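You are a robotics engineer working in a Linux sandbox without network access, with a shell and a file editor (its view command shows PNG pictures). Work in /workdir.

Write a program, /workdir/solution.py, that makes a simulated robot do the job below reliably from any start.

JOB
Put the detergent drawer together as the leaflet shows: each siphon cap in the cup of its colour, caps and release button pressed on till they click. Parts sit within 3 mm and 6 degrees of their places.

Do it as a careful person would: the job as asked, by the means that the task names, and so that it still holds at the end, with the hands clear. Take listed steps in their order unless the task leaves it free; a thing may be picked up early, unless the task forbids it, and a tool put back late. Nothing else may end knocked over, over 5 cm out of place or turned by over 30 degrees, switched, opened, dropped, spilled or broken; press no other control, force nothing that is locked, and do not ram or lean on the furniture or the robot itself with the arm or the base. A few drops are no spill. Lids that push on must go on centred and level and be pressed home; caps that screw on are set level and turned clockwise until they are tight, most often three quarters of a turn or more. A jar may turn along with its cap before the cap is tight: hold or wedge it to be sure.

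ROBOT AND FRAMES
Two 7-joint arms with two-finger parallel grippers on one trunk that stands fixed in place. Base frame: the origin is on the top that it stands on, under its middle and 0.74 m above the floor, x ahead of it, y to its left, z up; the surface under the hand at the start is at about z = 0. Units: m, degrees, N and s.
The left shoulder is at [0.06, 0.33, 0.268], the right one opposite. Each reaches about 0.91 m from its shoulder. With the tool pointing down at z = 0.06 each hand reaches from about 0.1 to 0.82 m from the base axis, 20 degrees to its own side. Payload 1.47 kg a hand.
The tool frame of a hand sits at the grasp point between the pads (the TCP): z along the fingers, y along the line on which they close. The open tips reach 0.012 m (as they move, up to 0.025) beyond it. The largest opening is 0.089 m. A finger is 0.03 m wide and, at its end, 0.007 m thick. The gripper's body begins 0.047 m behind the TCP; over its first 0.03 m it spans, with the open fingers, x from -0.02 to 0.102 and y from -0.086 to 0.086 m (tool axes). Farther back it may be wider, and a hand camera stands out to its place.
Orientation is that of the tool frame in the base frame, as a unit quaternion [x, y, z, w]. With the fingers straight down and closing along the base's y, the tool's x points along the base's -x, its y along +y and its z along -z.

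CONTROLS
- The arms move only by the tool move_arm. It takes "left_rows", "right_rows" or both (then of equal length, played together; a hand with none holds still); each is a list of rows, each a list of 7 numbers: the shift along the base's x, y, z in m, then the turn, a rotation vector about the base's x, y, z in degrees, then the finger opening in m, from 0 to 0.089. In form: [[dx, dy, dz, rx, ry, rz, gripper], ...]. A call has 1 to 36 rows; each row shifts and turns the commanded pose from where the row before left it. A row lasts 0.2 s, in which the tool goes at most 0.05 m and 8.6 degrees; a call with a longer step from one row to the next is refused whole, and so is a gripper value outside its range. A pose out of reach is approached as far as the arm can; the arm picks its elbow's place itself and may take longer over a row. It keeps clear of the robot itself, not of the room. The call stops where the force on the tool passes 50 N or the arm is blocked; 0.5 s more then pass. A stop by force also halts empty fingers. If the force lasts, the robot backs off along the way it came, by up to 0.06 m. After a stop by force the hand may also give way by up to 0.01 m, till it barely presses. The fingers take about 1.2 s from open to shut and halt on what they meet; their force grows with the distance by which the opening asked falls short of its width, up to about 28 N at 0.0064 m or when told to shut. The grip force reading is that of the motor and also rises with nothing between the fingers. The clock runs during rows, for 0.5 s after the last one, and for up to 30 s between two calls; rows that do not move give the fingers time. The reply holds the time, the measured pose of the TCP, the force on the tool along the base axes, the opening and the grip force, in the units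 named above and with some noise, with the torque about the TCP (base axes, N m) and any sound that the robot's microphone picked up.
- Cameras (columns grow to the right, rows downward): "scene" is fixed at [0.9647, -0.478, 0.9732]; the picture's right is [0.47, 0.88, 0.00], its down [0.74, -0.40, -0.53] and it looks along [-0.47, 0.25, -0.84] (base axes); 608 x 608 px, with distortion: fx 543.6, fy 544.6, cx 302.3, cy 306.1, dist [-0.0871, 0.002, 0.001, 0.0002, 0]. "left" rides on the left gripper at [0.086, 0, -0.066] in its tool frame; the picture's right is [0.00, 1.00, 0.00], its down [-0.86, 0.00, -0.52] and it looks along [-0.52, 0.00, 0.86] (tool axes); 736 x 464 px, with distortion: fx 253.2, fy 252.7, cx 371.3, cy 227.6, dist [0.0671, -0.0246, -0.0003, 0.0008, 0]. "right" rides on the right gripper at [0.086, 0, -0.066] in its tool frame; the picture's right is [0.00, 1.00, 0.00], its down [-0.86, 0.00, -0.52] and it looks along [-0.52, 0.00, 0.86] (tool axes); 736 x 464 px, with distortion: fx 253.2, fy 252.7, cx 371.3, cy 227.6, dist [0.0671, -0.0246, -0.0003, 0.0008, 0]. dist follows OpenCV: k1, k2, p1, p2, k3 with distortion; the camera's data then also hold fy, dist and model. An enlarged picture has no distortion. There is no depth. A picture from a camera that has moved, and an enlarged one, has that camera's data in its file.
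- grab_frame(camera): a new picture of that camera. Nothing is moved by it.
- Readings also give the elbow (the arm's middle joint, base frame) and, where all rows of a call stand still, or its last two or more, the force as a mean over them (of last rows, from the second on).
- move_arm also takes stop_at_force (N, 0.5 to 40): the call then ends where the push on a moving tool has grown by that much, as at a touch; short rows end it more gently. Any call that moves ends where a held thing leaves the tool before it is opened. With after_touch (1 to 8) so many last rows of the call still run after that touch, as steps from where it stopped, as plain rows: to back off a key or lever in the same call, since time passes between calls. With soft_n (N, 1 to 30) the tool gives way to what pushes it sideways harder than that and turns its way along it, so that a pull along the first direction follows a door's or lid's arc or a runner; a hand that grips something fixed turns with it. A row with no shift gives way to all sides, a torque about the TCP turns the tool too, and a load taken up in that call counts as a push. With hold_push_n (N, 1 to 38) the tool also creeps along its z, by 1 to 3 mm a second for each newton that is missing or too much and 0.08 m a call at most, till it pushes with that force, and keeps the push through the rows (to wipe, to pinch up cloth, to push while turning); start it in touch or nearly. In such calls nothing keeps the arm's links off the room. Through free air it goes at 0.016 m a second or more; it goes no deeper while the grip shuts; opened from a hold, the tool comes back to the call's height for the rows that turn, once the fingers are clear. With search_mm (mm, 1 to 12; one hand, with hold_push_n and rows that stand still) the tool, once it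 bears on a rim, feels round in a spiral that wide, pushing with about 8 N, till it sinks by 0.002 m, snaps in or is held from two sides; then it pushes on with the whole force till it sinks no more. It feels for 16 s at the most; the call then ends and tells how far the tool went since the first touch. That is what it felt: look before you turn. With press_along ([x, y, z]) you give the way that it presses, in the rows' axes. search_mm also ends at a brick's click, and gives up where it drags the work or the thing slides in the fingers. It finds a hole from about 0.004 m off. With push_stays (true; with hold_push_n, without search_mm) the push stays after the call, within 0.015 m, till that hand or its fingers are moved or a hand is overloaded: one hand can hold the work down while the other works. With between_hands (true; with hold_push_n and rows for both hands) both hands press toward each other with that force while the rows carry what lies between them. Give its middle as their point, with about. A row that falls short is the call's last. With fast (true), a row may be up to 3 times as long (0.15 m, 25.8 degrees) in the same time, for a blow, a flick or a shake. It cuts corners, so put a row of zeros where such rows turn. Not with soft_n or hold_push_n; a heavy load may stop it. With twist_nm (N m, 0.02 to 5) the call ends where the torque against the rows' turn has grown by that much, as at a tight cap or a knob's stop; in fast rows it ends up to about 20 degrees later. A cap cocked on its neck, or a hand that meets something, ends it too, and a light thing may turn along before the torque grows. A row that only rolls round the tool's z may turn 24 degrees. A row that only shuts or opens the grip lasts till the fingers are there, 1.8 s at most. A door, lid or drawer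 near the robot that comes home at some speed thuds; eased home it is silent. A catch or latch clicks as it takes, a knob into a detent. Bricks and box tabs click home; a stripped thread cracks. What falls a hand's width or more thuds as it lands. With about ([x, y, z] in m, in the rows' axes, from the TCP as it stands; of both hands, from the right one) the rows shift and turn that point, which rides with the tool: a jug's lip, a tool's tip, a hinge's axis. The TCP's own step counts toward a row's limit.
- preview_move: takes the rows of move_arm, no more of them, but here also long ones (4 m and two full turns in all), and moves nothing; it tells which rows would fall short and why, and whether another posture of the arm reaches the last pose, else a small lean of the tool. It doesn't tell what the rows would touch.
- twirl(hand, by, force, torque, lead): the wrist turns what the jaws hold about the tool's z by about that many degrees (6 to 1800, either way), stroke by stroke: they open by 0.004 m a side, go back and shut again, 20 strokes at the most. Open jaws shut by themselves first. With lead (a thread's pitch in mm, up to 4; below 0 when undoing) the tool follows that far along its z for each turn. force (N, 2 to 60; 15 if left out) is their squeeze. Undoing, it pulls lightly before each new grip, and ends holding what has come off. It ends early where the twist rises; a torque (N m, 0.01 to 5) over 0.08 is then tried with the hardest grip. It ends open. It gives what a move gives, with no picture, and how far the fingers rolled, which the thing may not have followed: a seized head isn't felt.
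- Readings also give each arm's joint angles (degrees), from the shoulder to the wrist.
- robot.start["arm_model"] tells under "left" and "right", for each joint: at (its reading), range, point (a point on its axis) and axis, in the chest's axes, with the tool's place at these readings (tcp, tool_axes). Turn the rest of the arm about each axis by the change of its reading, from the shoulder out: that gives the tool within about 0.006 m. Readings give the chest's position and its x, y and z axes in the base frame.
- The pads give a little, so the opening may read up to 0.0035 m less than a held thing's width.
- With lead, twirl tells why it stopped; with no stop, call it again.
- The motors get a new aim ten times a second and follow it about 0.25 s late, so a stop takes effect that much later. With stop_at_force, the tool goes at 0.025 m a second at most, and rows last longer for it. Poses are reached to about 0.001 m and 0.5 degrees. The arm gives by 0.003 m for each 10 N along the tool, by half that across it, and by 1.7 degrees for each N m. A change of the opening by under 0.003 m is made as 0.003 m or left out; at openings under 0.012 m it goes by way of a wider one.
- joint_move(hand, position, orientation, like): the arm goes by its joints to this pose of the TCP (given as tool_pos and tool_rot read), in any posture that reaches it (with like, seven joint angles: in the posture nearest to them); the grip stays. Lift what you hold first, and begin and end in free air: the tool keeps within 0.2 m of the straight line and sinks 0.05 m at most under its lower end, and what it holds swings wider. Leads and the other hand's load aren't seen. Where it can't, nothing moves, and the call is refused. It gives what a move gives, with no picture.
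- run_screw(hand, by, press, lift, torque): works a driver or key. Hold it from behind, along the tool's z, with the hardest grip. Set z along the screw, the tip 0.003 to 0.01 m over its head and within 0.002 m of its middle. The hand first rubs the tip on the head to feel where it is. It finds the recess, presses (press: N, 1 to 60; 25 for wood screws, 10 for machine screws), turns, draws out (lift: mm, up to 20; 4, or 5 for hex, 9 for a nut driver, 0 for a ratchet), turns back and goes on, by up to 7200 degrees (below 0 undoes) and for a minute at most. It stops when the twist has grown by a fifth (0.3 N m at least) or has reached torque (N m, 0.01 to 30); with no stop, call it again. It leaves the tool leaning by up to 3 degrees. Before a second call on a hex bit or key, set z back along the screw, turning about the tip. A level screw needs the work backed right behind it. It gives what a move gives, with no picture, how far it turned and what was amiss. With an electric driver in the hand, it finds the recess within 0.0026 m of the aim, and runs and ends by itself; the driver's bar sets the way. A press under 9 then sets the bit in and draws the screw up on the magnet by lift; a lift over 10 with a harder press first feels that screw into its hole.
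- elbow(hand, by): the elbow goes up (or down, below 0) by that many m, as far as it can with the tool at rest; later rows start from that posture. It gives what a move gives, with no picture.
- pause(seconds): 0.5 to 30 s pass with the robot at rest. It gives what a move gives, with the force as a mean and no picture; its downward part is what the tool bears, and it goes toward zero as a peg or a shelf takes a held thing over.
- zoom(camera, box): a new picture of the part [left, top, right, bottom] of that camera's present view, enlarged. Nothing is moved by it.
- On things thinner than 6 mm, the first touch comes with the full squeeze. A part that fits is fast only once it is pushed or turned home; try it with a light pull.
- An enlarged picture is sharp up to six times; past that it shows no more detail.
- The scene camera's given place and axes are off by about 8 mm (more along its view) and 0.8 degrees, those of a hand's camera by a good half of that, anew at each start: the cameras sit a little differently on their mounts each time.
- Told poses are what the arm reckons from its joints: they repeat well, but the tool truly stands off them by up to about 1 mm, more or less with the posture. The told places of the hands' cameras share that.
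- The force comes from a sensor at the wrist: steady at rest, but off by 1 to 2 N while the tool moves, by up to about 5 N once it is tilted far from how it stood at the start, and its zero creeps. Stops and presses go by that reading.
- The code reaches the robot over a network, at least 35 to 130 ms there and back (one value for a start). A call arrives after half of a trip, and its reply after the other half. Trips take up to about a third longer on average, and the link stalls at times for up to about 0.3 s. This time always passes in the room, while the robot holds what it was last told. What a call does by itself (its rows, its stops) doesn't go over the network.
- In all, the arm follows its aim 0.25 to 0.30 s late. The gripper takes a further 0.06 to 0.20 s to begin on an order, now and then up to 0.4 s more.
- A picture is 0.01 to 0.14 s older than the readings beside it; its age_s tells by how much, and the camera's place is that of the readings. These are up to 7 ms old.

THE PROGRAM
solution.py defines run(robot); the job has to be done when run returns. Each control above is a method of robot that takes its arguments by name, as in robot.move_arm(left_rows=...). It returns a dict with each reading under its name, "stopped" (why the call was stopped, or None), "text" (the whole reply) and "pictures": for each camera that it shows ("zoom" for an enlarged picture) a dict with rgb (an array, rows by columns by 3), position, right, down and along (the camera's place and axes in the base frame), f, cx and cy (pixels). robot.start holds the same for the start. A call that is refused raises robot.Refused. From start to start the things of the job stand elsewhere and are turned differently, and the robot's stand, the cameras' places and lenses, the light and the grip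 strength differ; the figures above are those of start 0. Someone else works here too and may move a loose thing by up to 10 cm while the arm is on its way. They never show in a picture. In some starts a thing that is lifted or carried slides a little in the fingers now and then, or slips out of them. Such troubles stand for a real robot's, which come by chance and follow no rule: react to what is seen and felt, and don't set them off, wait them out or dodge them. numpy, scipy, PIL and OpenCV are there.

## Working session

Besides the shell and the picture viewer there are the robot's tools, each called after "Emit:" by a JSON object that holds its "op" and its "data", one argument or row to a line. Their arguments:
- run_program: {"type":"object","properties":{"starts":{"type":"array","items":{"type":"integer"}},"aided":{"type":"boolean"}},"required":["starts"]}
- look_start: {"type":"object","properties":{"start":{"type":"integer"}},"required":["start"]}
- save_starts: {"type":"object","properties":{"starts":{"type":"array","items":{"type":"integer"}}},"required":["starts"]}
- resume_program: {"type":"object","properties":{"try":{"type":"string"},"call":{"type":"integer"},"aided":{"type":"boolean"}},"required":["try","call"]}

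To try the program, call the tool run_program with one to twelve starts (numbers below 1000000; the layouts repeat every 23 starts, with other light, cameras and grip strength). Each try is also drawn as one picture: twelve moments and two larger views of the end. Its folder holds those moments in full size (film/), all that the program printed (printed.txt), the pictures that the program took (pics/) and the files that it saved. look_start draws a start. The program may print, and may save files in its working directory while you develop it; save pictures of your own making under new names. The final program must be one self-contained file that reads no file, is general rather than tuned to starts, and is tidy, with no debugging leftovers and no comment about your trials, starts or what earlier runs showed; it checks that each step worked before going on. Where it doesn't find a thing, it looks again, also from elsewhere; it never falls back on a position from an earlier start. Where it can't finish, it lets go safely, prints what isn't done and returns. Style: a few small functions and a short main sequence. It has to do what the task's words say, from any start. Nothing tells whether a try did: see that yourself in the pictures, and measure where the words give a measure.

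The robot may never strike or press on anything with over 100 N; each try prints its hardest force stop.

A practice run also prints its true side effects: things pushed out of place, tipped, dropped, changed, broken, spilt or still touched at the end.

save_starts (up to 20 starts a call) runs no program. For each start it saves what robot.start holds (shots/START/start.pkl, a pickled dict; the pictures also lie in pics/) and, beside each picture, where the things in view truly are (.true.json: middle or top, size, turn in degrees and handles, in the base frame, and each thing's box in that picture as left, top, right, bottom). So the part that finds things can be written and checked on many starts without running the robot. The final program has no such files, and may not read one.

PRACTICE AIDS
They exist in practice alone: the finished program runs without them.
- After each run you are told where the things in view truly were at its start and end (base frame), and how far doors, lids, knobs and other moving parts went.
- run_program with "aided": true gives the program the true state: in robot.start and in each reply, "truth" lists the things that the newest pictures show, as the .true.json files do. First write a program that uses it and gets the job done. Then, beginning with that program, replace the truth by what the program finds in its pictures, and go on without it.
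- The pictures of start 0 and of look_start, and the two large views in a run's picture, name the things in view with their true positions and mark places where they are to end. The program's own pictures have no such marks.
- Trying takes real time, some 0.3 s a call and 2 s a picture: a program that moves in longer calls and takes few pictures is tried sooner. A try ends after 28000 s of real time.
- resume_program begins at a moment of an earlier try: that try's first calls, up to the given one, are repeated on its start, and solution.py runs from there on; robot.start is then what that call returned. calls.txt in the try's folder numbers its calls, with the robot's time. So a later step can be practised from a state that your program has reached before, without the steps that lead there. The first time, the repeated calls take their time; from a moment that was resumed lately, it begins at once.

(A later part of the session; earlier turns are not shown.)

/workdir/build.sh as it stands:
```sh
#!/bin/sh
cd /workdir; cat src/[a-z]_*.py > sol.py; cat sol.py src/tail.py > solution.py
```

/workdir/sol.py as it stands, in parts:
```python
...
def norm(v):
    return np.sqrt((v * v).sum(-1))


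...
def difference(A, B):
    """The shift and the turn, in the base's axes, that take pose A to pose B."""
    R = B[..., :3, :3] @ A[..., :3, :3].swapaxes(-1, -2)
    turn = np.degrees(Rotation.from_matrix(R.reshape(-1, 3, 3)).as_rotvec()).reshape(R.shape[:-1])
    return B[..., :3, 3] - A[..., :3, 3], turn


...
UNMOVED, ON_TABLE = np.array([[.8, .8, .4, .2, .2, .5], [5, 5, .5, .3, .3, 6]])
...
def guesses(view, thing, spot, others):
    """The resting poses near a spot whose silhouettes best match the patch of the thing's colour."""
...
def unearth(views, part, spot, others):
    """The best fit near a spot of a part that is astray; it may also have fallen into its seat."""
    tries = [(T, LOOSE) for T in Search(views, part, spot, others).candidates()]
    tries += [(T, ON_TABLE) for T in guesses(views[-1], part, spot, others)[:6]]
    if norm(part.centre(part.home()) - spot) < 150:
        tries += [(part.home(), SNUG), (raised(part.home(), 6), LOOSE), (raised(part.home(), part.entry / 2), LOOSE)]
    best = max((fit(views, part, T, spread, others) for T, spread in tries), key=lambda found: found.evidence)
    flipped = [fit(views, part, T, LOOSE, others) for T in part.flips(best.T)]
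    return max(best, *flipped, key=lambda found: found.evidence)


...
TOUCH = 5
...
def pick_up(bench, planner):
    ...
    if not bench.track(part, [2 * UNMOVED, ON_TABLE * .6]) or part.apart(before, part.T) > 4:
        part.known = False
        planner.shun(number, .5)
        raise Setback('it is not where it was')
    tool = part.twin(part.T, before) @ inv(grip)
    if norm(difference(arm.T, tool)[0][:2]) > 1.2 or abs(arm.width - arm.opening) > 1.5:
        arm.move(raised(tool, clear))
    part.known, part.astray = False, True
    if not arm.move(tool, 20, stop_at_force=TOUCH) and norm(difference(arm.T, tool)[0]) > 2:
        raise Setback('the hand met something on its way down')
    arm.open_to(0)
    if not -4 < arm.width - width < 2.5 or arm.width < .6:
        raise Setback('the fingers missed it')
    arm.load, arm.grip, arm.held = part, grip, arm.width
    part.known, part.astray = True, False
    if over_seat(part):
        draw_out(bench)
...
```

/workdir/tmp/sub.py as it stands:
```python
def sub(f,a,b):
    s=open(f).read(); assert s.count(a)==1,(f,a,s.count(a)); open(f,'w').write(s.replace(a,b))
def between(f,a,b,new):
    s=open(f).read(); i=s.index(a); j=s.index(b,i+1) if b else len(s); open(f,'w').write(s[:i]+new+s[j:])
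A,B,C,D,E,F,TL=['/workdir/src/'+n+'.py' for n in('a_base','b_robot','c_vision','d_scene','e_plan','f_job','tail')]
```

```bash
cd /workdir; cat > tmp/e.py <<'E'
from sub import *
sub(F,"stop_at_force=TOUCH) and norm(difference(arm.T, tool)[0]) > 2:","stop_at_force=TOUCH) and norm(difference(arm.T, tool)[0]) > 3.5:")
sub(C,'''    tries += [(T, ON_TABLE) for T in guesses(views[-1], part, spot, others)[:6]]
''','''    tries += [(T, ON_TABLE) for T in [part.T, *guesses(views[-1], part, spot, others)[:6]]]
''')
sub(C,"of a part that is astray; it may also have fallen into its seat.","of a part that is astray; it may also have stayed put, or fallen into its seat.")
E
python3 tmp/e.py; ./build.sh; awk 'length>120' sol.py
```

```text
(no output)
```

Emit:
{"op": "run_program", "data": {
  "starts": [332,341,324,328,330,333,334,335,336,338,339,344],
  "aided": true
}}

```text
start 332: the program ran to its end; ended at 965 s after 518 calls; force stops 0; side effects: none; picture: runs/052_start332/film.png
truly, at the start (base frame, m): detergent drawer middle [0.361, -0.361, 0.023], turned 138.0 degrees; drawer divider middle [0.554, -0.51, 0.036], turned -44.0 degrees; liquid flap middle [0.523, -0.542, 0.035], turned 46.0 degrees; softener cup middle [0.23, -0.446, 0.016], turned -73.0 degrees; bleach cup middle [0.555, -0.668, 0.016], turned -127.0 degrees; cup cover middle [0.188, -0.15, 0.009], turned 48.0 degrees; drawer front middle [0.052, -0.07, 0.029], turned -44.0 degrees; blue siphon cap middle [0.507, -0.39, 0.008], turned 50.0 degrees; green siphon cap middle [0.291, -0.535, 0.008], turned -38.0 degrees; release button middle [0.333, -0.163, 0.009], turned -163.0 degrees; leaflet middle [0.549, -0.142, 0.133], turned -35.0 degrees; slotted block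 middle [0.538, -0.526, 0.01], turned -44.0 degrees
truly, at the end (base frame, m): detergent drawer middle [0.368, -0.361, 0.023], turned 139.0 degrees; drawer divider middle [0.365, -0.359, 0.032], turned -41.0 degrees; liquid flap middle [0.354, -0.31, 0.031], turned 138.0 degrees; softener cup middle [0.382, -0.413, 0.02], turned 138.0 degrees; bleach cup middle [0.327, -0.365, 0.02], turned 138.0 degrees; cup cover middle [0.359, -0.393, 0.045], turned 138.0 degrees; drawer front middle [0.45, -0.434, 0.03], turned 139.0 degrees; blue siphon cap middle [0.4, -0.429, 0.03], turned -25.0 degrees; green siphon cap middle [0.318, -0.357, 0.03], turned 96.0 degrees; release button middle [0.287, -0.332, 0.039], turned -75.0 degrees; slotted block middle [0.538, -0.526, 0.01], turned -44.0 degrees; leaflet middle [0.549, -0.142, 0.133], turned -35.0 degrees
[109] blue cup: it has slipped out of the fingers
[240] green cap: it is not where it was
[322] cover: it has slipped out of the fingers
[388] button: it has slipped out of the fingers
[482] front: it has slipped out of the fingers
clock 963.6 calls 518 pics 173 cpu 271 wall 2654

start 341: the program ran to its end; ended at 919 s after 536 calls; force stops 0; side effects: none; picture: runs/052_start341/film.png
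truly, at the start (base frame, m): detergent drawer middle [0.393, 0.213, 0.023], turned 56.0 degrees; drawer divider middle [0.243, 0.011, 0.036], turned -122.0 degrees; liquid flap middle [0.205, 0.034, 0.035], turned -32.0 degrees; softener cup middle [0.113, 0.092, 0.016], turned 23.0 degrees; bleach cup middle [0.208, 0.262, 0.016], turned -108.0 degrees; cup cover middle [0.385, 0.583, 0.009], turned -161.0 degrees; drawer front middle [0.7, 0.558, 0.029], turned -123.0 degrees; blue siphon cap middle [0.605, 0.352, 0.008], turned -29.0 degrees; green siphon cap middle [0.1, -0.063, 0.008], turned -46.0 degrees; release button middle [0.688, 0.412, 0.009], turned -147.0 degrees; leaflet middle [0.505, 0.024, 0.133], turned -134.0 degrees; slotted block middle [0.224, 0.022, 0.01], turned -122.0 degrees
truly, at the end (base frame, m): detergent drawer middle [0.396, 0.21, 0.023], turned 55.0 degrees; drawer divider middle [0.399, 0.213, 0.032], turned -125.0 degrees; liquid flap middle [0.446, 0.229, 0.031], turned 56.0 degrees; softener cup middle [0.347, 0.19, 0.02], turned 55.0 degrees; bleach cup middle [0.388, 0.249, 0.02], turned 56.0 degrees; cup cover middle [0.364, 0.215, 0.045], turned 55.0 degrees; drawer front middle [0.333, 0.119, 0.03], turned 55.0 degrees; blue siphon cap middle [0.333, 0.17, 0.03], turned 102.0 degrees; green siphon cap middle [0.395, 0.26, 0.03], turned 111.0 degrees; release button middle [0.416, 0.293, 0.039], turned -68.0 degrees; slotted block middle [0.223, 0.023, 0.01], turned -122.0 degrees; leaflet middle [0.503, 0.021, 0.133], turned -135.0 degrees
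[72] flap: the flap is not where it was
[99] flap: not found: flap
[279] green cap: it has slipped out of the fingers
[461] front: it has slipped out of the fingers
clock 917.7 calls 536 pics 189 cpu 254 wall 2600

start 324: the program ran to its end; ended at 610 s after 385 calls; force stops 0; side effects: none; picture: runs/052_start324/film.png
truly, at the start (base frame, m): detergent drawer middle [0.333, -0.172, 0.023], turned -54.0 degrees; drawer divider middle [0.435, -0.386, 0.036], turned -50.0 degrees; liquid flap middle [0.401, -0.414, 0.035], turned 40.0 degrees; softener cup middle [0.351, -0.506, 0.016], turned -62.0 degrees; bleach cup middle [0.287, -0.317, 0.016], turned -87.0 degrees; cup cover middle [0.104, -0.187, 0.009], turned 72.0 degrees; drawer front middle [0.185, 0.098, 0.029], turned -90.0 degrees; blue siphon cap middle [0.182, -0.331, 0.008], turned -9.0 degrees; green siphon cap middle [0.491, -0.308, 0.008], turned -89.0 degrees; release button middle [0.184, -0.061, 0.009], turned 72.0 degrees; leaflet middle [0.534, -0.026, 0.133], turned -53.0 degrees; slotted block middle [0.418, -0.4, 0.01], turned -50.0 degrees
truly, at the end (base frame, m): detergent drawer middle [0.337, -0.172, 0.023], turned -54.0 degrees; drawer divider middle [0.339, -0.175, 0.032], turned -54.0 degrees; liquid flap middle [0.338, -0.225, 0.031], turned 126.0 degrees; softener cup middle [0.335, -0.119, 0.02], turned -54.0 degrees; bleach cup middle [0.377, -0.177, 0.02], turned -54.0 degrees; cup cover middle [0.352, -0.143, 0.045], turned -54.0 degrees; drawer front middle [0.272, -0.083, 0.03], turned -54.0 degrees; blue siphon cap middle [0.321, -0.099, 0.03], turned 115.0 degrees; green siphon cap middle [0.384, -0.188, 0.03], turned -126.0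 degrees; release button middle [0.409, -0.219, 0.039], turned -42.0 degrees; leaflet middle [0.534, -0.026, 0.133], turned -53.0 degrees; slotted block middle [0.418, -0.4, 0.01], turned -50.0 degrees
clock 608.5 calls 385 pics 137 cpu 122 wall 1788

start 328: the program ran to its end; ended at 763 s after 510 calls; force stops 0; side effects: none; picture: runs/052_start328/film.png
truly, at the start (base frame, m): detergent drawer middle [0.251, 0.232, 0.023], turned -1.0 degrees; drawer divider middle [0.257, 0.039, 0.036], turned -103.0 degrees; liquid flap middle [0.214, 0.049, 0.035], turned -13.0 degrees; softener cup middle [0.122, -0.026, 0.016], turned 117.0 degrees; bleach cup middle [0.198, -0.188, 0.016], turned 34.0 degrees; cup cover middle [0.229, 0.516, 0.009], turned 99.0 degrees; drawer front middle [0.382, 0.574, 0.029], turned -59.0 degrees; blue siphon cap middle [0.314, 0.374, 0.008], turned 157.0 degrees; green siphon cap middle [0.334, 0.089, 0.008], turned -42.0 degrees; release button middle [0.082, 0.614, 0.009], turned 150.0 degrees; slotted block middle [0.236, 0.044, 0.01], turned -103.0 degrees; leaflet middle [0.563, 0.285, 0.133], turned -77.0 degrees
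truly, at the end (base frame, m): detergent drawer middle [0.252, 0.229, 0.023], turned 1.0 degrees; drawer divider middle [0.255, 0.23, 0.032], turned 1.0 degrees; liquid flap middle [0.296, 0.2, 0.031], turned 1.0 degrees; softener cup middle [0.207, 0.258, 0.02], turned 1.0 degrees; bleach cup middle [0.279, 0.259, 0.02], turned 1.0 degrees; cup cover middle [0.238, 0.258, 0.045], turned 1.0 degrees; drawer front middle [0.141, 0.228, 0.03], turned 1.0 degrees; blue siphon cap middle [0.183, 0.257, 0.03], turned -56.0 degrees; green siphon cap middle [0.292, 0.26, 0.03], turned 140.0 degrees; release button middle [0.331, 0.261, 0.039], turned -8.0 degrees; slotted block middle [0.235, 0.044, 0.01], turned -103.0 degrees; leaflet middle [0.563, 0.285, 0.133], turned -77.0 degrees
clock 762.4 calls 510 pics 160 cpu 152 wall 2307

start 330: the program ran to its end; ended at 619 s after 394 calls; force stops 0; side effects: none; picture: runs/052_start330/film.png
truly, at the start (base frame, m): detergent drawer middle [0.225, -0.474, 0.023], turned -53.0 degrees; drawer divider middle [0.492, -0.487, 0.036], turned -53.0 degrees; liquid flap middle [0.457, -0.514, 0.035], turned 37.0 degrees; softener cup middle [0.377, -0.603, 0.016], turned 12.0 degrees; bleach cup middle [0.489, -0.692, 0.016], turned 107.0 degrees; cup cover middle [0.284, -0.274, 0.009], turned -124.0 degrees; drawer front middle [0.151, -0.159, 0.029], turned 118.0 degrees; blue siphon cap middle [0.447, -0.306, 0.008], turned 32.0 degrees; green siphon cap middle [0.404, -0.374, 0.008], turned 111.0 degrees; release button middle [0.375, -0.309, 0.009], turned -155.0 degrees; leaflet middle [0.54, -0.117, 0.133], turned -52.0 degrees
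truly, at the end (base frame, m): detergent drawer middle [0.226, -0.476, 0.023], turned -54.0 degrees; drawer divider middle [0.228, -0.479, 0.032], turned 126.0 degrees; liquid flap middle [0.228, -0.529, 0.031], turned -54.0 degrees; softener cup middle [0.224, -0.423, 0.02], turned -54.0 degrees; bleach cup middle [0.266, -0.481, 0.02], turned -53.0 degrees; cup cover middle [0.242, -0.447, 0.045], turned -54.0 degrees; drawer front middle [0.161, -0.387, 0.03], turned -54.0 degrees; blue siphon cap middle [0.209, -0.404, 0.03], turned -156.0 degrees; green siphon cap middle [0.274, -0.491, 0.03], turned -26.0 degrees; release button middle [0.298, -0.522, 0.039], turned -87.0 degrees; slotted block middle [0.474, -0.501, 0.01], turned -53.0 degrees; leaflet middle [0.54, -0.117, 0.133], turned -52.0 degrees
clock 618.8 calls 394 pics 133 cpu 118 wall 1824

start 333: the program ran to its end; ended at 790 s after 483 calls; force stops 0; side effects: none; picture: runs/052_start333/film.png
truly, at the start (base frame, m): detergent drawer middle [0.327, -0.242, 0.023], turned 43.0 degrees; drawer divider middle [0.613, -0.423, 0.036], turned -16.0 degrees; liquid flap middle [0.601, -0.465, 0.035], turned 74.0 degrees; softener cup middle [0.428, -0.376, 0.016], turned -7.0 degrees; bleach cup middle [0.304, -0.566, 0.016], turned 17.0 degrees; cup cover middle [0.075, -0.149, 0.009], turned -138.0 degrees; drawer front middle [0.218, -0.096, 0.029], turned -126.0 degrees; blue siphon cap middle [0.322, -0.094, 0.008], turned 127.0 degrees; green siphon cap middle [0.61, -0.611, 0.008], turned -94.0 degrees; release button middle [0.168, -0.346, 0.009], turned 32.0 degrees; leaflet middle [0.551, -0.07, 0.133], turned -51.0 degrees; slotted block middle [0.607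, -0.444, 0.01], turned -16.0 degrees
truly, at the end (base frame, m): detergent drawer middle [0.33, -0.241, 0.023], turned 43.0 degrees; drawer divider middle [0.333, -0.238, 0.032], turned 43.0 degrees; liquid flap middle [0.382, -0.233, 0.031], turned 43.0 degrees; softener cup middle [0.277, -0.249, 0.02], turned 43.0 degrees; bleach cup middle [0.33, -0.2, 0.02], turned 43.0 degrees; cup cover middle [0.3, -0.228, 0.045], turned 43.0 degrees; drawer front middle [0.249, -0.316, 0.03], turned 43.0 degrees; blue siphon cap middle [0.26, -0.266, 0.03], turned -35.0 degrees; green siphon cap middle [0.34, -0.191, 0.03], turned -50.0 degrees; release button middle [0.367, -0.164, 0.039], turned -156.0 degrees; slotted block middle [0.607, -0.444, 0.01], turned -16.0 degrees; leaflet middle [0.551, -0.07, 0.133], turned -51.0 degrees
[312] button: no way there
[335] button: no way there
[375] button: no way there
clock 788.6 calls 483 pics 150 cpu 192 wall 2200

start 334: the program ran to its end; ended at 552 s after 354 calls; force stops 0; side effects: none; picture: runs/052_start334/film.png
truly, at the start (base frame, m): detergent drawer middle [0.482, -0.254, 0.023], turned -122.0 degrees; drawer divider middle [0.221, -0.141, 0.036], turned 121.0 degrees; liquid flap middle [0.259, -0.119, 0.035], turned -149.0 degrees; softener cup middle [0.375, 0.015, 0.016], turned -64.0 degrees; bleach cup middle [0.276, -0.301, 0.016], turned -109.0 degrees; cup cover middle [0.522, -0.501, 0.009], turned -107.0 degrees; drawer front middle [0.616, -0.299, 0.029], turned 129.0 degrees; blue siphon cap middle [0.326, -0.231, 0.008], turned -176.0 degrees; green siphon cap middle [0.087, -0.209, 0.008], turned 179.0 degrees; release button middle [0.327, -0.43, 0.009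], turned -165.0 degrees; leaflet middle [0.251, -0.557, 0.133], turned 137.0 degrees; slotted block middle [0.24, -0.13, 0.01], turned 121.0 degrees
truly, at the end (base frame, m): detergent drawer middle [0.494, -0.252, 0.023], turned -121.0 degrees; drawer divider middle [0.492, -0.255, 0.032], turned 59.0 degrees; liquid flap middle [0.446, -0.273, 0.031], turned -121.0 degrees; softener cup middle [0.543, -0.229, 0.02], turned -121.0 degrees; bleach cup middle [0.504, -0.291, 0.02], turned -122.0 degrees; cup cover middle [0.526, -0.255, 0.045], turned -122.0 degrees; drawer front middle [0.552, -0.158, 0.03], turned -121.0 degrees; blue siphon cap middle [0.555, -0.209, 0.03], turned 58.0 degrees; green siphon cap middle [0.498, -0.302, 0.03], turned 7.0 degrees; release button middle [0.479, -0.336, 0.039], turned -49.0 degrees; slotted block middle [0.24, -0.13, 0.01], turned 121.0 degrees
[331] front: the drawer is not where it was
clock 551.9 calls 354 pics 130 cpu 118 wall 1675

start 335: the program ran to its end; ended at 590 s after 379 calls; force stops 0; side effects: none; picture: runs/052_start335/film.png
truly, at the start (base frame, m): detergent drawer middle [0.382, -0.265, 0.023], turned -124.0 degrees; drawer divider middle [0.485, -0.437, 0.036], turned -15.0 degrees; liquid flap middle [0.474, -0.479, 0.035], turned 75.0 degrees; softener cup middle [0.158, -0.268, 0.016], turned -27.0 degrees; bleach cup middle [0.673, -0.513, 0.016], turned 165.0 degrees; cup cover middle [0.213, 0.034, 0.009], turned 135.0 degrees; drawer front middle [0.152, -0.118, 0.029], turned 16.0 degrees; blue siphon cap middle [0.31, -0.082, 0.008], turned 33.0 degrees; green siphon cap middle [0.582, -0.608, 0.008], turned -49.0 degrees; release button middle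 [0.358, -0.123, 0.009], turned -11.0 degrees; leaflet middle [0.503, -0.019, 0.133], turned -51.0 degrees; slotted block middle [0.48, -0.458, 0.01], turned -15.0 degrees
truly, at the end (base frame, m): detergent drawer middle [0.385, -0.265, 0.023], turned -124.0 degrees; drawer divider middle [0.383, -0.267, 0.032], turned 56.0 degrees; liquid flap middle [0.336, -0.284, 0.031], turned 56.0 degrees; softener cup middle [0.434, -0.244, 0.02], turned -124.0 degrees; bleach cup middle [0.394, -0.304, 0.02], turned -124.0 degrees; cup cover middle [0.417, -0.269, 0.045], turned -124.0 degrees; drawer front middle [0.446, -0.173, 0.03], turned -124.0 degrees; blue siphon cap middle [0.447, -0.224, 0.03], turned -43.0 degrees; green siphon cap middle [0.387, -0.315, 0.03], turned 52.0 degrees; release button middle [0.366, -0.348, 0.039], turned 67.0 degrees; leaflet middle [0.503, -0.019, 0.133], turned -51.0 degrees; slotted block middle [0.48, -0.458, 0.01], turned -15.0 degrees
clock 590.4 calls 379 pics 137 cpu 108 wall 1706

start 336: the program ran to its end; ended at 759 s after 471 calls; force stops 0; side effects: none; picture: runs/052_start336/film.png
truly, at the start (base frame, m): detergent drawer middle [0.294, -0.295, 0.023], turned 104.0 degrees; drawer divider middle [0.529, -0.394, 0.036], turned -45.0 degrees; liquid flap middle [0.498, -0.426, 0.035], turned 45.0 degrees; softener cup middle [0.594, -0.639, 0.016], turned -43.0 degrees; bleach cup middle [0.727, -0.484, 0.016], turned -141.0 degrees; cup cover middle [0.119, -0.122, 0.009], turned -95.0 degrees; drawer front middle [0.203, 0.029, 0.029], turned 152.0 degrees; blue siphon cap middle [0.388, -0.205, 0.008], turned -39.0 degrees; green siphon cap middle [0.374, -0.525, 0.008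], turned 88.0 degrees; release button middle [0.489, -0.256, 0.009], turned -3.0 degrees; leaflet middle [0.533, -0.074, 0.133], turned -43.0 degrees; slotted block middle [0.514, -0.41, 0.01], turned -45.0 degrees
truly, at the end (base frame, m): detergent drawer middle [0.295, -0.298, 0.023], turned 104.0 degrees; drawer divider middle [0.294, -0.294, 0.032], turned -76.0 degrees; liquid flap middle [0.313, -0.249, 0.031], turned 104.0 degrees; softener cup middle [0.277, -0.348, 0.02], turned 103.0 degrees; bleach cup middle [0.26, -0.278, 0.02], turned 104.0 degrees; cup cover middle [0.269, -0.319, 0.045], turned 103.0 degrees; drawer front middle [0.321, -0.405, 0.03], turned 104.0 degrees; blue siphon cap middle [0.282, -0.372, 0.03], turned -133.0 degrees; green siphon cap middle [0.257, -0.266, 0.03], turned -31.0 degrees; release button middle [0.246, -0.228, 0.039], turned -66.0 degrees; slotted block middle [0.513, -0.411, 0.01], turned -45.0 degrees; leaflet middle [0.533, -0.074, 0.133], turned -43.0 degrees
[127] green cup: it has slipped out of the fingers
[306] cover: it has slipped out of the fingers
clock 758.2 calls 471 pics 152 cpu 186 wall 2128

start 338: the program ran to its end; ended at 640 s after 397 calls; force stops 0; side effects: none; picture: runs/052_start338/film.png
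truly, at the start (base frame, m): detergent drawer middle [0.379, 0.34, 0.023], turned -44.0 degrees; drawer divider middle [0.207, 0.023, 0.036], turned -116.0 degrees; liquid flap middle [0.167, 0.042, 0.035], turned -26.0 degrees; softener cup middle [0.181, 0.225, 0.016], turned 55.0 degrees; bleach cup middle [0.395, 0.155, 0.016], turned -89.0 degrees; cup cover middle [0.455, 0.582, 0.009], turned 180.0 degrees; drawer front middle [0.585, 0.48, 0.029], turned -167.0 degrees; blue siphon cap middle [0.295, 0.246, 0.008], turned -156.0 degrees; green siphon cap middle [0.29, 0.158, 0.008], turned -145.0 degrees; release button middle [0.508, 0.426, 0.009], turned 57.0 degrees; leaflet middle [0.534, 0.048, 0.133], turned -133.0 degrees; slotted block middle [0.187, 0.032, 0.01], turned -116.0 degrees
truly, at the end (base frame, m): detergent drawer middle [0.385, 0.339, 0.023], turned -45.0 degrees; drawer divider middle [0.387, 0.336, 0.032], turned -45.0 degrees; liquid flap middle [0.395, 0.287, 0.031], turned -45.0 degrees; softener cup middle [0.374, 0.39, 0.02], turned -45.0 degrees; bleach cup middle [0.426, 0.341, 0.02], turned -45.0 degrees; cup cover middle [0.396, 0.37, 0.045], turned -45.0 degrees; drawer front middle [0.306, 0.416, 0.03], turned -45.0 degrees; blue siphon cap middle [0.357, 0.407, 0.03], turned 79.0 degrees; green siphon cap middle [0.435, 0.332, 0.03], turned -29.0 degrees; release button middle [0.463, 0.305, 0.039], turned -107.0 degrees; leaflet middle [0.534, 0.048, 0.133], turned -133.0 degrees
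clock 639.4 calls 397 pics 146 cpu 133 wall 1869

start 339: the program ran to its end; ended at 536 s after 344 calls; force stops 0; side effects: none; picture: runs/052_start339/film.png
truly, at the start (base frame, m): detergent drawer middle [0.275, -0.452, 0.023], turned -106.0 degrees; drawer divider middle [0.559, -0.517, 0.036], turned -41.0 degrees; liquid flap middle [0.53, -0.55, 0.035], turned 49.0 degrees; softener cup middle [0.709, -0.654, 0.016], turned -34.0 degrees; bleach cup middle [0.442, -0.325, 0.016], turned 106.0 degrees; cup cover middle [0.188, -0.014, 0.009], turned -40.0 degrees; drawer front middle [0.356, -0.149, 0.029], turned 46.0 degrees; blue siphon cap middle [0.379, -0.271, 0.008], turned -105.0 degrees; green siphon cap middle [0.468, -0.609, 0.008], turned 43.0 degrees; release button middle [0.198, -0.279, 0.009], turned 154.0 degrees; leaflet middle [0.583, -0.163, 0.133], turned -51.0 degrees; slotted block middle [0.545, -0.534, 0.01], turned -41.0 degrees
truly, at the end (base frame, m): detergent drawer middle [0.278, -0.454, 0.023], turned -107.0 degrees; drawer divider middle [0.277, -0.458, 0.032], turned -107.0 degrees; liquid flap middle [0.237, -0.487, 0.031], turned 74.0 degrees; softener cup middle [0.32, -0.42, 0.02], turned -107.0 degrees; bleach cup middle [0.299, -0.489, 0.02], turned -107.0 degrees; cup cover middle [0.31, -0.449, 0.045], turned -107.0 degrees; drawer front middle [0.31, -0.348, 0.03], turned -107.0 degrees; blue siphon cap middle [0.327, -0.397, 0.03], turned -64.0 degrees; green siphon cap middle [0.295, -0.501, 0.03], turned 15.0 degrees; release button middle [0.285, -0.539, 0.039], turned -72.0 degrees; slotted block middle [0.544, -0.534, 0.01], turned -41.0 degrees; leaflet middle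 [0.583, -0.163, 0.133], turned -51.0 degrees
clock 535.5 calls 344 pics 128 cpu 106 wall 1575

start 344: the program ran to its end; ended at 824 s after 505 calls; force stops 0; side effects: none; picture: runs/052_start344/film.png
truly, at the start (base frame, m): detergent drawer middle [0.362, 0.304, 0.023], turned -40.0 degrees; drawer divider middle [0.212, 0.022, 0.036], turned -135.0 degrees; liquid flap middle [0.181, 0.053, 0.035], turned -45.0 degrees; softener cup middle [0.146, 0.238, 0.016], turned 36.0 degrees; bleach cup middle [0.041, 0.197, 0.016], turned -121.0 degrees; cup cover middle [0.374, 0.539, 0.009], turned -174.0 degrees; drawer front middle [0.705, 0.454, 0.029], turned 67.0 degrees; blue siphon cap middle [0.538, 0.381, 0.008], turned 111.0 degrees; green siphon cap middle [0.313, 0.142, 0.008], turned -144.0 degrees; release button middle [0.491, 0.581, 0.009], turned 161.0 degrees; leaflet middle [0.606, 0.096, 0.133], turned -139.0 degrees; slotted block middle [0.196, 0.037, 0.01], turned -135.0 degrees
truly, at the end (base frame, m): detergent drawer middle [0.369, 0.305, 0.023], turned -40.0 degrees; drawer divider middle [0.372, 0.302, 0.032], turned -40.0 degrees; liquid flap middle [0.384, 0.254, 0.031], turned -39.0 degrees; softener cup middle [0.354, 0.355, 0.02], turned -40.0 degrees; bleach cup middle [0.41, 0.31, 0.02], turned -40.0 degrees; cup cover middle [0.378, 0.336, 0.045], turned -40.0 degrees; drawer front middle [0.284, 0.375, 0.03], turned -40.0 degrees; blue siphon cap middle [0.335, 0.371, 0.03], turned 108.0 degrees; green siphon cap middle [0.42, 0.302, 0.03], turned -75.0 degrees; release button middle [0.45, 0.278, 0.039], turned 146.0 degrees; cordless toothbrush middle [-0.38, -0.497, 0.143], turned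 -135.0 degrees; slotted block middle [0.196, 0.038, 0.01], turned -135.0 degrees; leaflet middle [0.606, 0.096, 0.133], turned -139.0 degrees; cordless flosser middle [-0.444, -0.56, 0.141], turned -135.0 degrees
[96] blue cup: it is not where it was
[378] front: it has slipped out of the fingers
[394] front: it has slipped out of the fingers
clock 823.4 calls 505 pics 173 cpu 189 wall 2416
```

```bash
cd /workdir; W=200 tmp/lg 052_start341 58 112 | grep -v "FACE\|IDENTIFY" | cut -c1-200 | head -120
```

```text
[58 97 292] fit drawer q0.97 e1428 c[393.4 211.7 22.] yaw56.0 z[-0.0, 0.0, 1.0] d[0.1 -0. -0.2] r[-0. -0.1 0.] ERR[0.4 -1.3 -1.] yaw56.0 tilt0
[59 97 294] fit divider q0.89 e394 c[395.2 214.6 76.8] yaw-123.8 z[-0.0, -0.01, 1.0] d[-0.1 -0.1 0.1] r[0.1 0. -0.1] ERR[0.2 -1.4 -1.2] yaw-124.0 tilt1
[59 97 294] fit divider q0.90 e427 c[395.2 214.6 76.8] yaw-123.8 z[-0.0, -0.01, 1.0] d[-0.1 -0.1 4.] r[0.2 0. -0.1] ERR[0.2 -1.4 -1.2] yaw-124.0 tilt1
[59 97 294] fit divider q0.82 e313 c[394.5 215.9 75.4] yaw-124.2 z[-0.02, -0.0, 1.0] d[-0.8 1.3 -1.4] r[-0. -0.9 -0.4] ERR[-0.5 -0.1 -2.6] yaw-124.0 tilt1
[59 97 294] fit divider q0.91 e416 c[395.2 214.6 76.8] yaw-123.8 z[-0.0, -0.01, 1.0] d[-0.1 -0.1 0.1] r[0.1 0. -0.1] ERR[0.2 -1.4 -1.2] yaw-124.0 tilt1
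[60 98 297] mv l n1 d[0.2 0.2 0.2] r[-0.3 0.2 -0.1] o0.0 -> p [395.4 216.5 118.4] F [0.2 -0.2 -0.6] w31.9 g28.0 
[60 98 297] LOWER
[61 100 305] mv l n20 d[0. 0. -23.] o0.0 saf=2.5 -> p [395.4 216.4 111.8] F [0.3 -0.2 0.2] w31.9 g27.4 stopped in row 7 (left hand): force by as much as was asked; the commanded pose now lies on the r
[62 103 317] mv l n12 d[0. 0. 0.] o0.0 hold_push_n=2.5 press_along=[0, 0, -1] -> p [395.7 216.7 101.] F [0.3 -0.1 -0.6] w31.9 g28.3 
[63 104 321] mv l n1 d[0. 0. 1.5] o0.0 -> p [395.5 216.4 101.8] F [0.3 -0.1 -0.7] w31.9 g27.8 
[64 109 340] mv l n25 d[0. 0. -29.4] o0.0 saf=2.5 -> p [395.6 216.5 72.] F [0.3 0. -0.5] w31.9 g28.1 
[65 109 342] fit divider q0.79 e249 c[395.3 214.4 31.3] yaw-123.9 z[-0.01, 0.02, 1.0] d[-0.4 -0. 0.4] r[-0.7 -0.4 0.5] ERR[-0.7 -0.6 -1.7] yaw-124.0 tilt1
[65 109 342] fit divider q0.81 e265 c[395.8 214.6 31.6] yaw-124.7 z[-0.02, 0.0, 1.0] d[0.1 0.2 4.6] r[0. -0.9 -0.3] ERR[-0.2 -0.4 -1.4] yaw-124.0 tilt1
[65 109 342] fit divider q0.85 e194 c[395.3 215.5 30.] yaw-126.0 z[-0.07, 0.01, 1.0] d[-0.4 1.1 -0.9] r[-0.2 -3.6 -1.6] ERR[-0.7 0.5 -3.] yaw-124.0 tilt1
[65 109 342] fit divider q0.68 e152 c[395.7 215.2 30.4] yaw-126.2 z[-0.07, 0.01, 1.0] d[-0. 0.8 -0.5] r[-0.2 -4. -1.9] ERR[-0.3 0.2 -2.6] yaw-124.0 tilt1
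[66 110 346] mv l n1 d[0. 0. 0.] o39.9 -> p [395.7 216.5 72.1] F [0.3 0. -0.2] w40.0 g0.0 
[67 112 348] mv l n3 d[0. 0. 41.7] o39.9 -> p [395.3 216.6 114.4] F [0.2 0. -0.4] w40.0 g0.1 
[68 113 350] mv l n1 d[0. 0. 0.] o89.0 -> p [395.4 216.6 114.2] F [0.1 0. -0.5] w88.7 g0.0 
[68 113 350] -> True 1.4 [-0.2 -0.1 0.3]
[68 113 350] LOOK_AT_SEAT divider
[69 113 351] fit drawer q0.93 e1564 c[394.3 211.1 22.3] yaw56.1 z[0.0, 0.0, 1.0] d[1. -0.6 0.3] r[0. 0.1 0.1] ERR[0.3 -0.9 -0.7] yaw56.0 tilt0
[69 113 351] fit drawer q0.92 e1561 c[394.3 211.1 22.3] yaw56.1 z[0.0, 0.0, 1.0] d[1. -0.6 0.3] r[0. 0.1 0.1] ERR[0.3 -0.9 -0.7] yaw56.0 tilt0
[70 113 353] fit divider q0.90 e404 c[396.9 214.6 31.2] yaw-124.0 z[0.0, -0.0, 1.0] d[0.6 0.5 -0.1] r[0.3 0. -0.1] ERR[0.9 -0.4 -0.8] yaw-124.0 tilt0
[70 113 353] fit divider q0.95 e416 c[396.7 214.2 31.3] yaw-123.5 z[0.01, 0.01, 1.0] d[1.4 -0.1 -0.] r[0.6 1.2 0.5] ERR[0.7 -0.8 -0.7] yaw-124.0 tilt0
[70 113 353] fit divider q0.95 e318 c[396.3 214.7 30.3] yaw-123.8 z[0.0, 0.0, 1.0] d[1. 0.4 -1.] r[0.9 0.7 0.1] ERR[0.3 -0.3 -1.7] yaw-124.0 tilt0
[70 113 353] -> True 1.0 [0.8 -0.2 -0.1]
[70 113 353] FIT_PART flap
[70 113 353] PICK_UP
[70 113 353] APPROACH
[71 118 365] joint_move l dq1.9 q[62 -19 2 153 1 46 32] -> p [204.4 32.9 134.9] F [0.2 0. -0.3] w88.7 g0.0 
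[71 118 365] LOOK flap
[72 118 368] rec flap q0.54 e12 c[208.3 30.2 34.9] yaw57.9 z[0.0, 0.0, 1.0] ERR[4.3 -3.8 -0.1] yaw-32.0 tilt0
[72 118 368] fit flap q0.61 e35 c[205.4 33.4 33.8] yaw58.7 z[0.01, -0.0, 1.0] d[0. 1.7 -0.9] r[0.1 0.2 -0.3] ERR[1.4 -0.6 -1.2] yaw-32.0 tilt0
[72 118 368] fit flap q0.53 e9 c[208.2 30.3 34.7] yaw57.9 z[0.0, 0.0, 1.0] d[2.8 -1.4 -0.] r[-0. 0.1 -1.1] ERR[4.2 -3.7 -0.3] yaw-32.0 tilt0
[72 118 368] PRINT flap: the flap is not where it was
[72 118 368] RECOVER
[73 118 370] rec flap q0.49 e-2 c[208.2 30.3 34.7] yaw57.8 z[0.01, -0.0, 1.0] ERR[4.2 -3.7 -0.3] yaw-32.0 tilt0
[73 118 370] LOOK_ROUND flap 0
[74 121 374] joint_move l dq1.4 q[63 -29 1 128 1 81 18] -> p [204.4 33.3 329.8] F [-0.1 0. -0.4] w88.7 g0.1 
[76 125 385] joint_move l dq2.1 q[95 -32 -23 127 -12 83 -148] -> p [205.2 32.9 329.5] F [0.1 -0.1 -0.3] w88.7 g0.1 
[79 128 392] joint_move l dq0.9 q[94 -32 -25 140 -14 70 -148] -> p [204.9 33.3 247.2] F [0. 0. -0.3] w88.7 g0.0 
[80 128 394] rec flap q0.57 e17 c[201.1 34.5 34.7] yaw58.8 z[0.0, 0.0, 1.0] ERR[-2.9 0.5 -0.3] yaw-32.0 tilt0
[81 134 406] joint_move l dq3.9 q[60 -29 3 141 2 68 108] -> p [203. 34.1 247.2] F [0.1 0. -0.3] w88.7 g0.0 
[82 134 409] rec flap nothing
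[83 136 412] joint_move l dq1.0 q[72 -16 -1 130 0 66 117] -> p [182.7 -38.7 246.7] F [0.3 -0.1 -0.6] w88.7 g0.1 
[84 136 414] rec flap q0.35 e-29 c[202.7 24.2 35.] yaw53.1 z[0.0, -0.0, 1.0] ERR[-1.3 -9.8 -0.] yaw-32.0 tilt0
[84 136 414] LOOK_ROUND flap 1
[85 138 418] joint_move l dq3.3 q[61 -29 3 128 1 81 153] -> p [204.8 32.7 329.2] F [0.5 0.2 -0.1] w88.7 g0.0 
[87 142 427] joint_move l dq1.1 q[63 -29 1 127 0 82 18] -> p [205.2 32.8 329.2] F [0.2 0. -0.2] w88.7 g0.1 
[90 146 438] joint_move l dq2.7 q[60 -27 3 144 2 63 107] -> p [205. 32.7 217.4] F [0.2 -0.2 -0.5] w88.7 g0.0 
[91 146 440] rec flap nothing
[92 146 444] rec flap nothing
[93 152 453] joint_move l dq1.2 q[73 -14 -1 134 0 61 -108] -> p [183.8 -38.3 217.5] F [0.2 0.1 -0.4] w88.7 g0.0 
[94 152 456] rec flap q0.24 e-65 c[193.2 22. 35.] yaw59.6 z[-0.0, 0.0, 1.0] ERR[-10.8 -12. -0.] yaw-32.0 tilt0
[94 152 456] LOOK_ROUND flap 2
[95 156 462] joint_move l dq4.5 q[58 0 4 100 0 80 18] -> p [280.5 -96.8 329.6] F [0. -0.2 -0.3] w88.7 g0.1 
[97 158 468] joint_move l dq12.2 q[64 -5 12 106 1 79 -15] LIKE[77. -5. -0. 105. -0. 79. -13.] -> p [165.4 -111.3 329.] F [0.3 -0.1 -0.5] w88.7 g0.0 
[99 158 472] PRINT flap: not found: flap
[99 158 472] RECOVER
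[99 158 473] RUMMAGE flap [205.4 31.7 18.]
[100 162 479] joint_move l dq2.1 q[62 -22 2 151 1 50 -27] -> p [204.9 33.1 154.] F [0.3 0. -0.1] w88.7 g0.1 
[102 166 489] joint_move l dq2.6 q[59 -22 5 151 2 50 107] -> p [204.6 33.1 153.7] F [0.2 -0.1 -0.4] w88.7 g0.0 
[104 169 496] joint_move l dq1.1 q[19 -18 25 148 31 59 159] -> p [244.9 56.2 145.5] F [0.5 0.4 -0.9] w88.7 g0.1 
[105 169 512] UNEARTH [50, 51, 52] cpu13 flap q0.62 e108 c[205.1 33. 33.6] yaw59.6 z[-0.0, 0.02, 1.0] ERR[1.1 -1. -1.4] yaw-32.0 tilt0
[105 169 512] PICK_UP
[105 169 512] APPROACH
[106 188 549] joint_move l dq3.6 q[61 -20 3 154 2 45 32] -> p [204.2 34.8 134.4] F [0.4 0. -0.2] w88.7 g0.0 
[106 188 550] LOOK flap
[107 188 552] fit flap q0.67 e51 c[204.1 33.6 32.] yaw59.1 z[0.01, 0.01, 1.0] d[-0.9 0.6 -1.6] r[0.4 0.5 -0.5] ERR[0.1 -0.4 -3.] yaw-32.0 tilt0
[107 188 552] fit flap q0.51 e2 c[207.3 30.6 33.3] yaw58.5 z[0.0, 0.02, 1.0] d[2.2 -2.4 -0.3] r[-0.1 0.3 -1.1] ERR[3.3 -3.4 -1.7] yaw-32.0 tilt0
[109 191 555] mv l n5 d[-0.5 0.6 -42.1] r[0.3 0.5 -0.7] o32.0 -> p [204. 35.7 92.2] F [0.6 -0.1 -0.3] w31.9 g0.1 
[110 191 556] fit flap q0.72 e71 c[204. 33.7 32.1] yaw-121.3 z[0.0, 0.0, 1.0] d[-0.2 0.1 0.1] r[0.6 -0.2 -0.4] ERR[-0. -0.3 -2.9] yaw-32.0 tilt0
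[110 191 556] fit flap q0.69 e63 c[204. 33.6 32.1] yaw-121.2 z[0.0, 0.01, 1.0] d[-0.2 0. 0.1] r[0.3 -0.1 -0.4] ERR[-0. -0.4 -2.9] yaw-32.0 tilt0
[111 193 560] mv l n6 d[-0.4 -0.7 -23.9] r[0.7 -0.3 -0.3] o32.0 saf=5 -> p [203.7 34.4 70.4] F [0.4 0.1 0.4] w31.9 g0.1 stopped in row 6 (left hand): force by as much as was asked; the commanded pose 
[112 194 565] mv l n1 d[0. 0. 0.] o0.0 -> p [203.7 34.3 70.8] F [0.2 0. 0.9] w23.9 g28.1 
```

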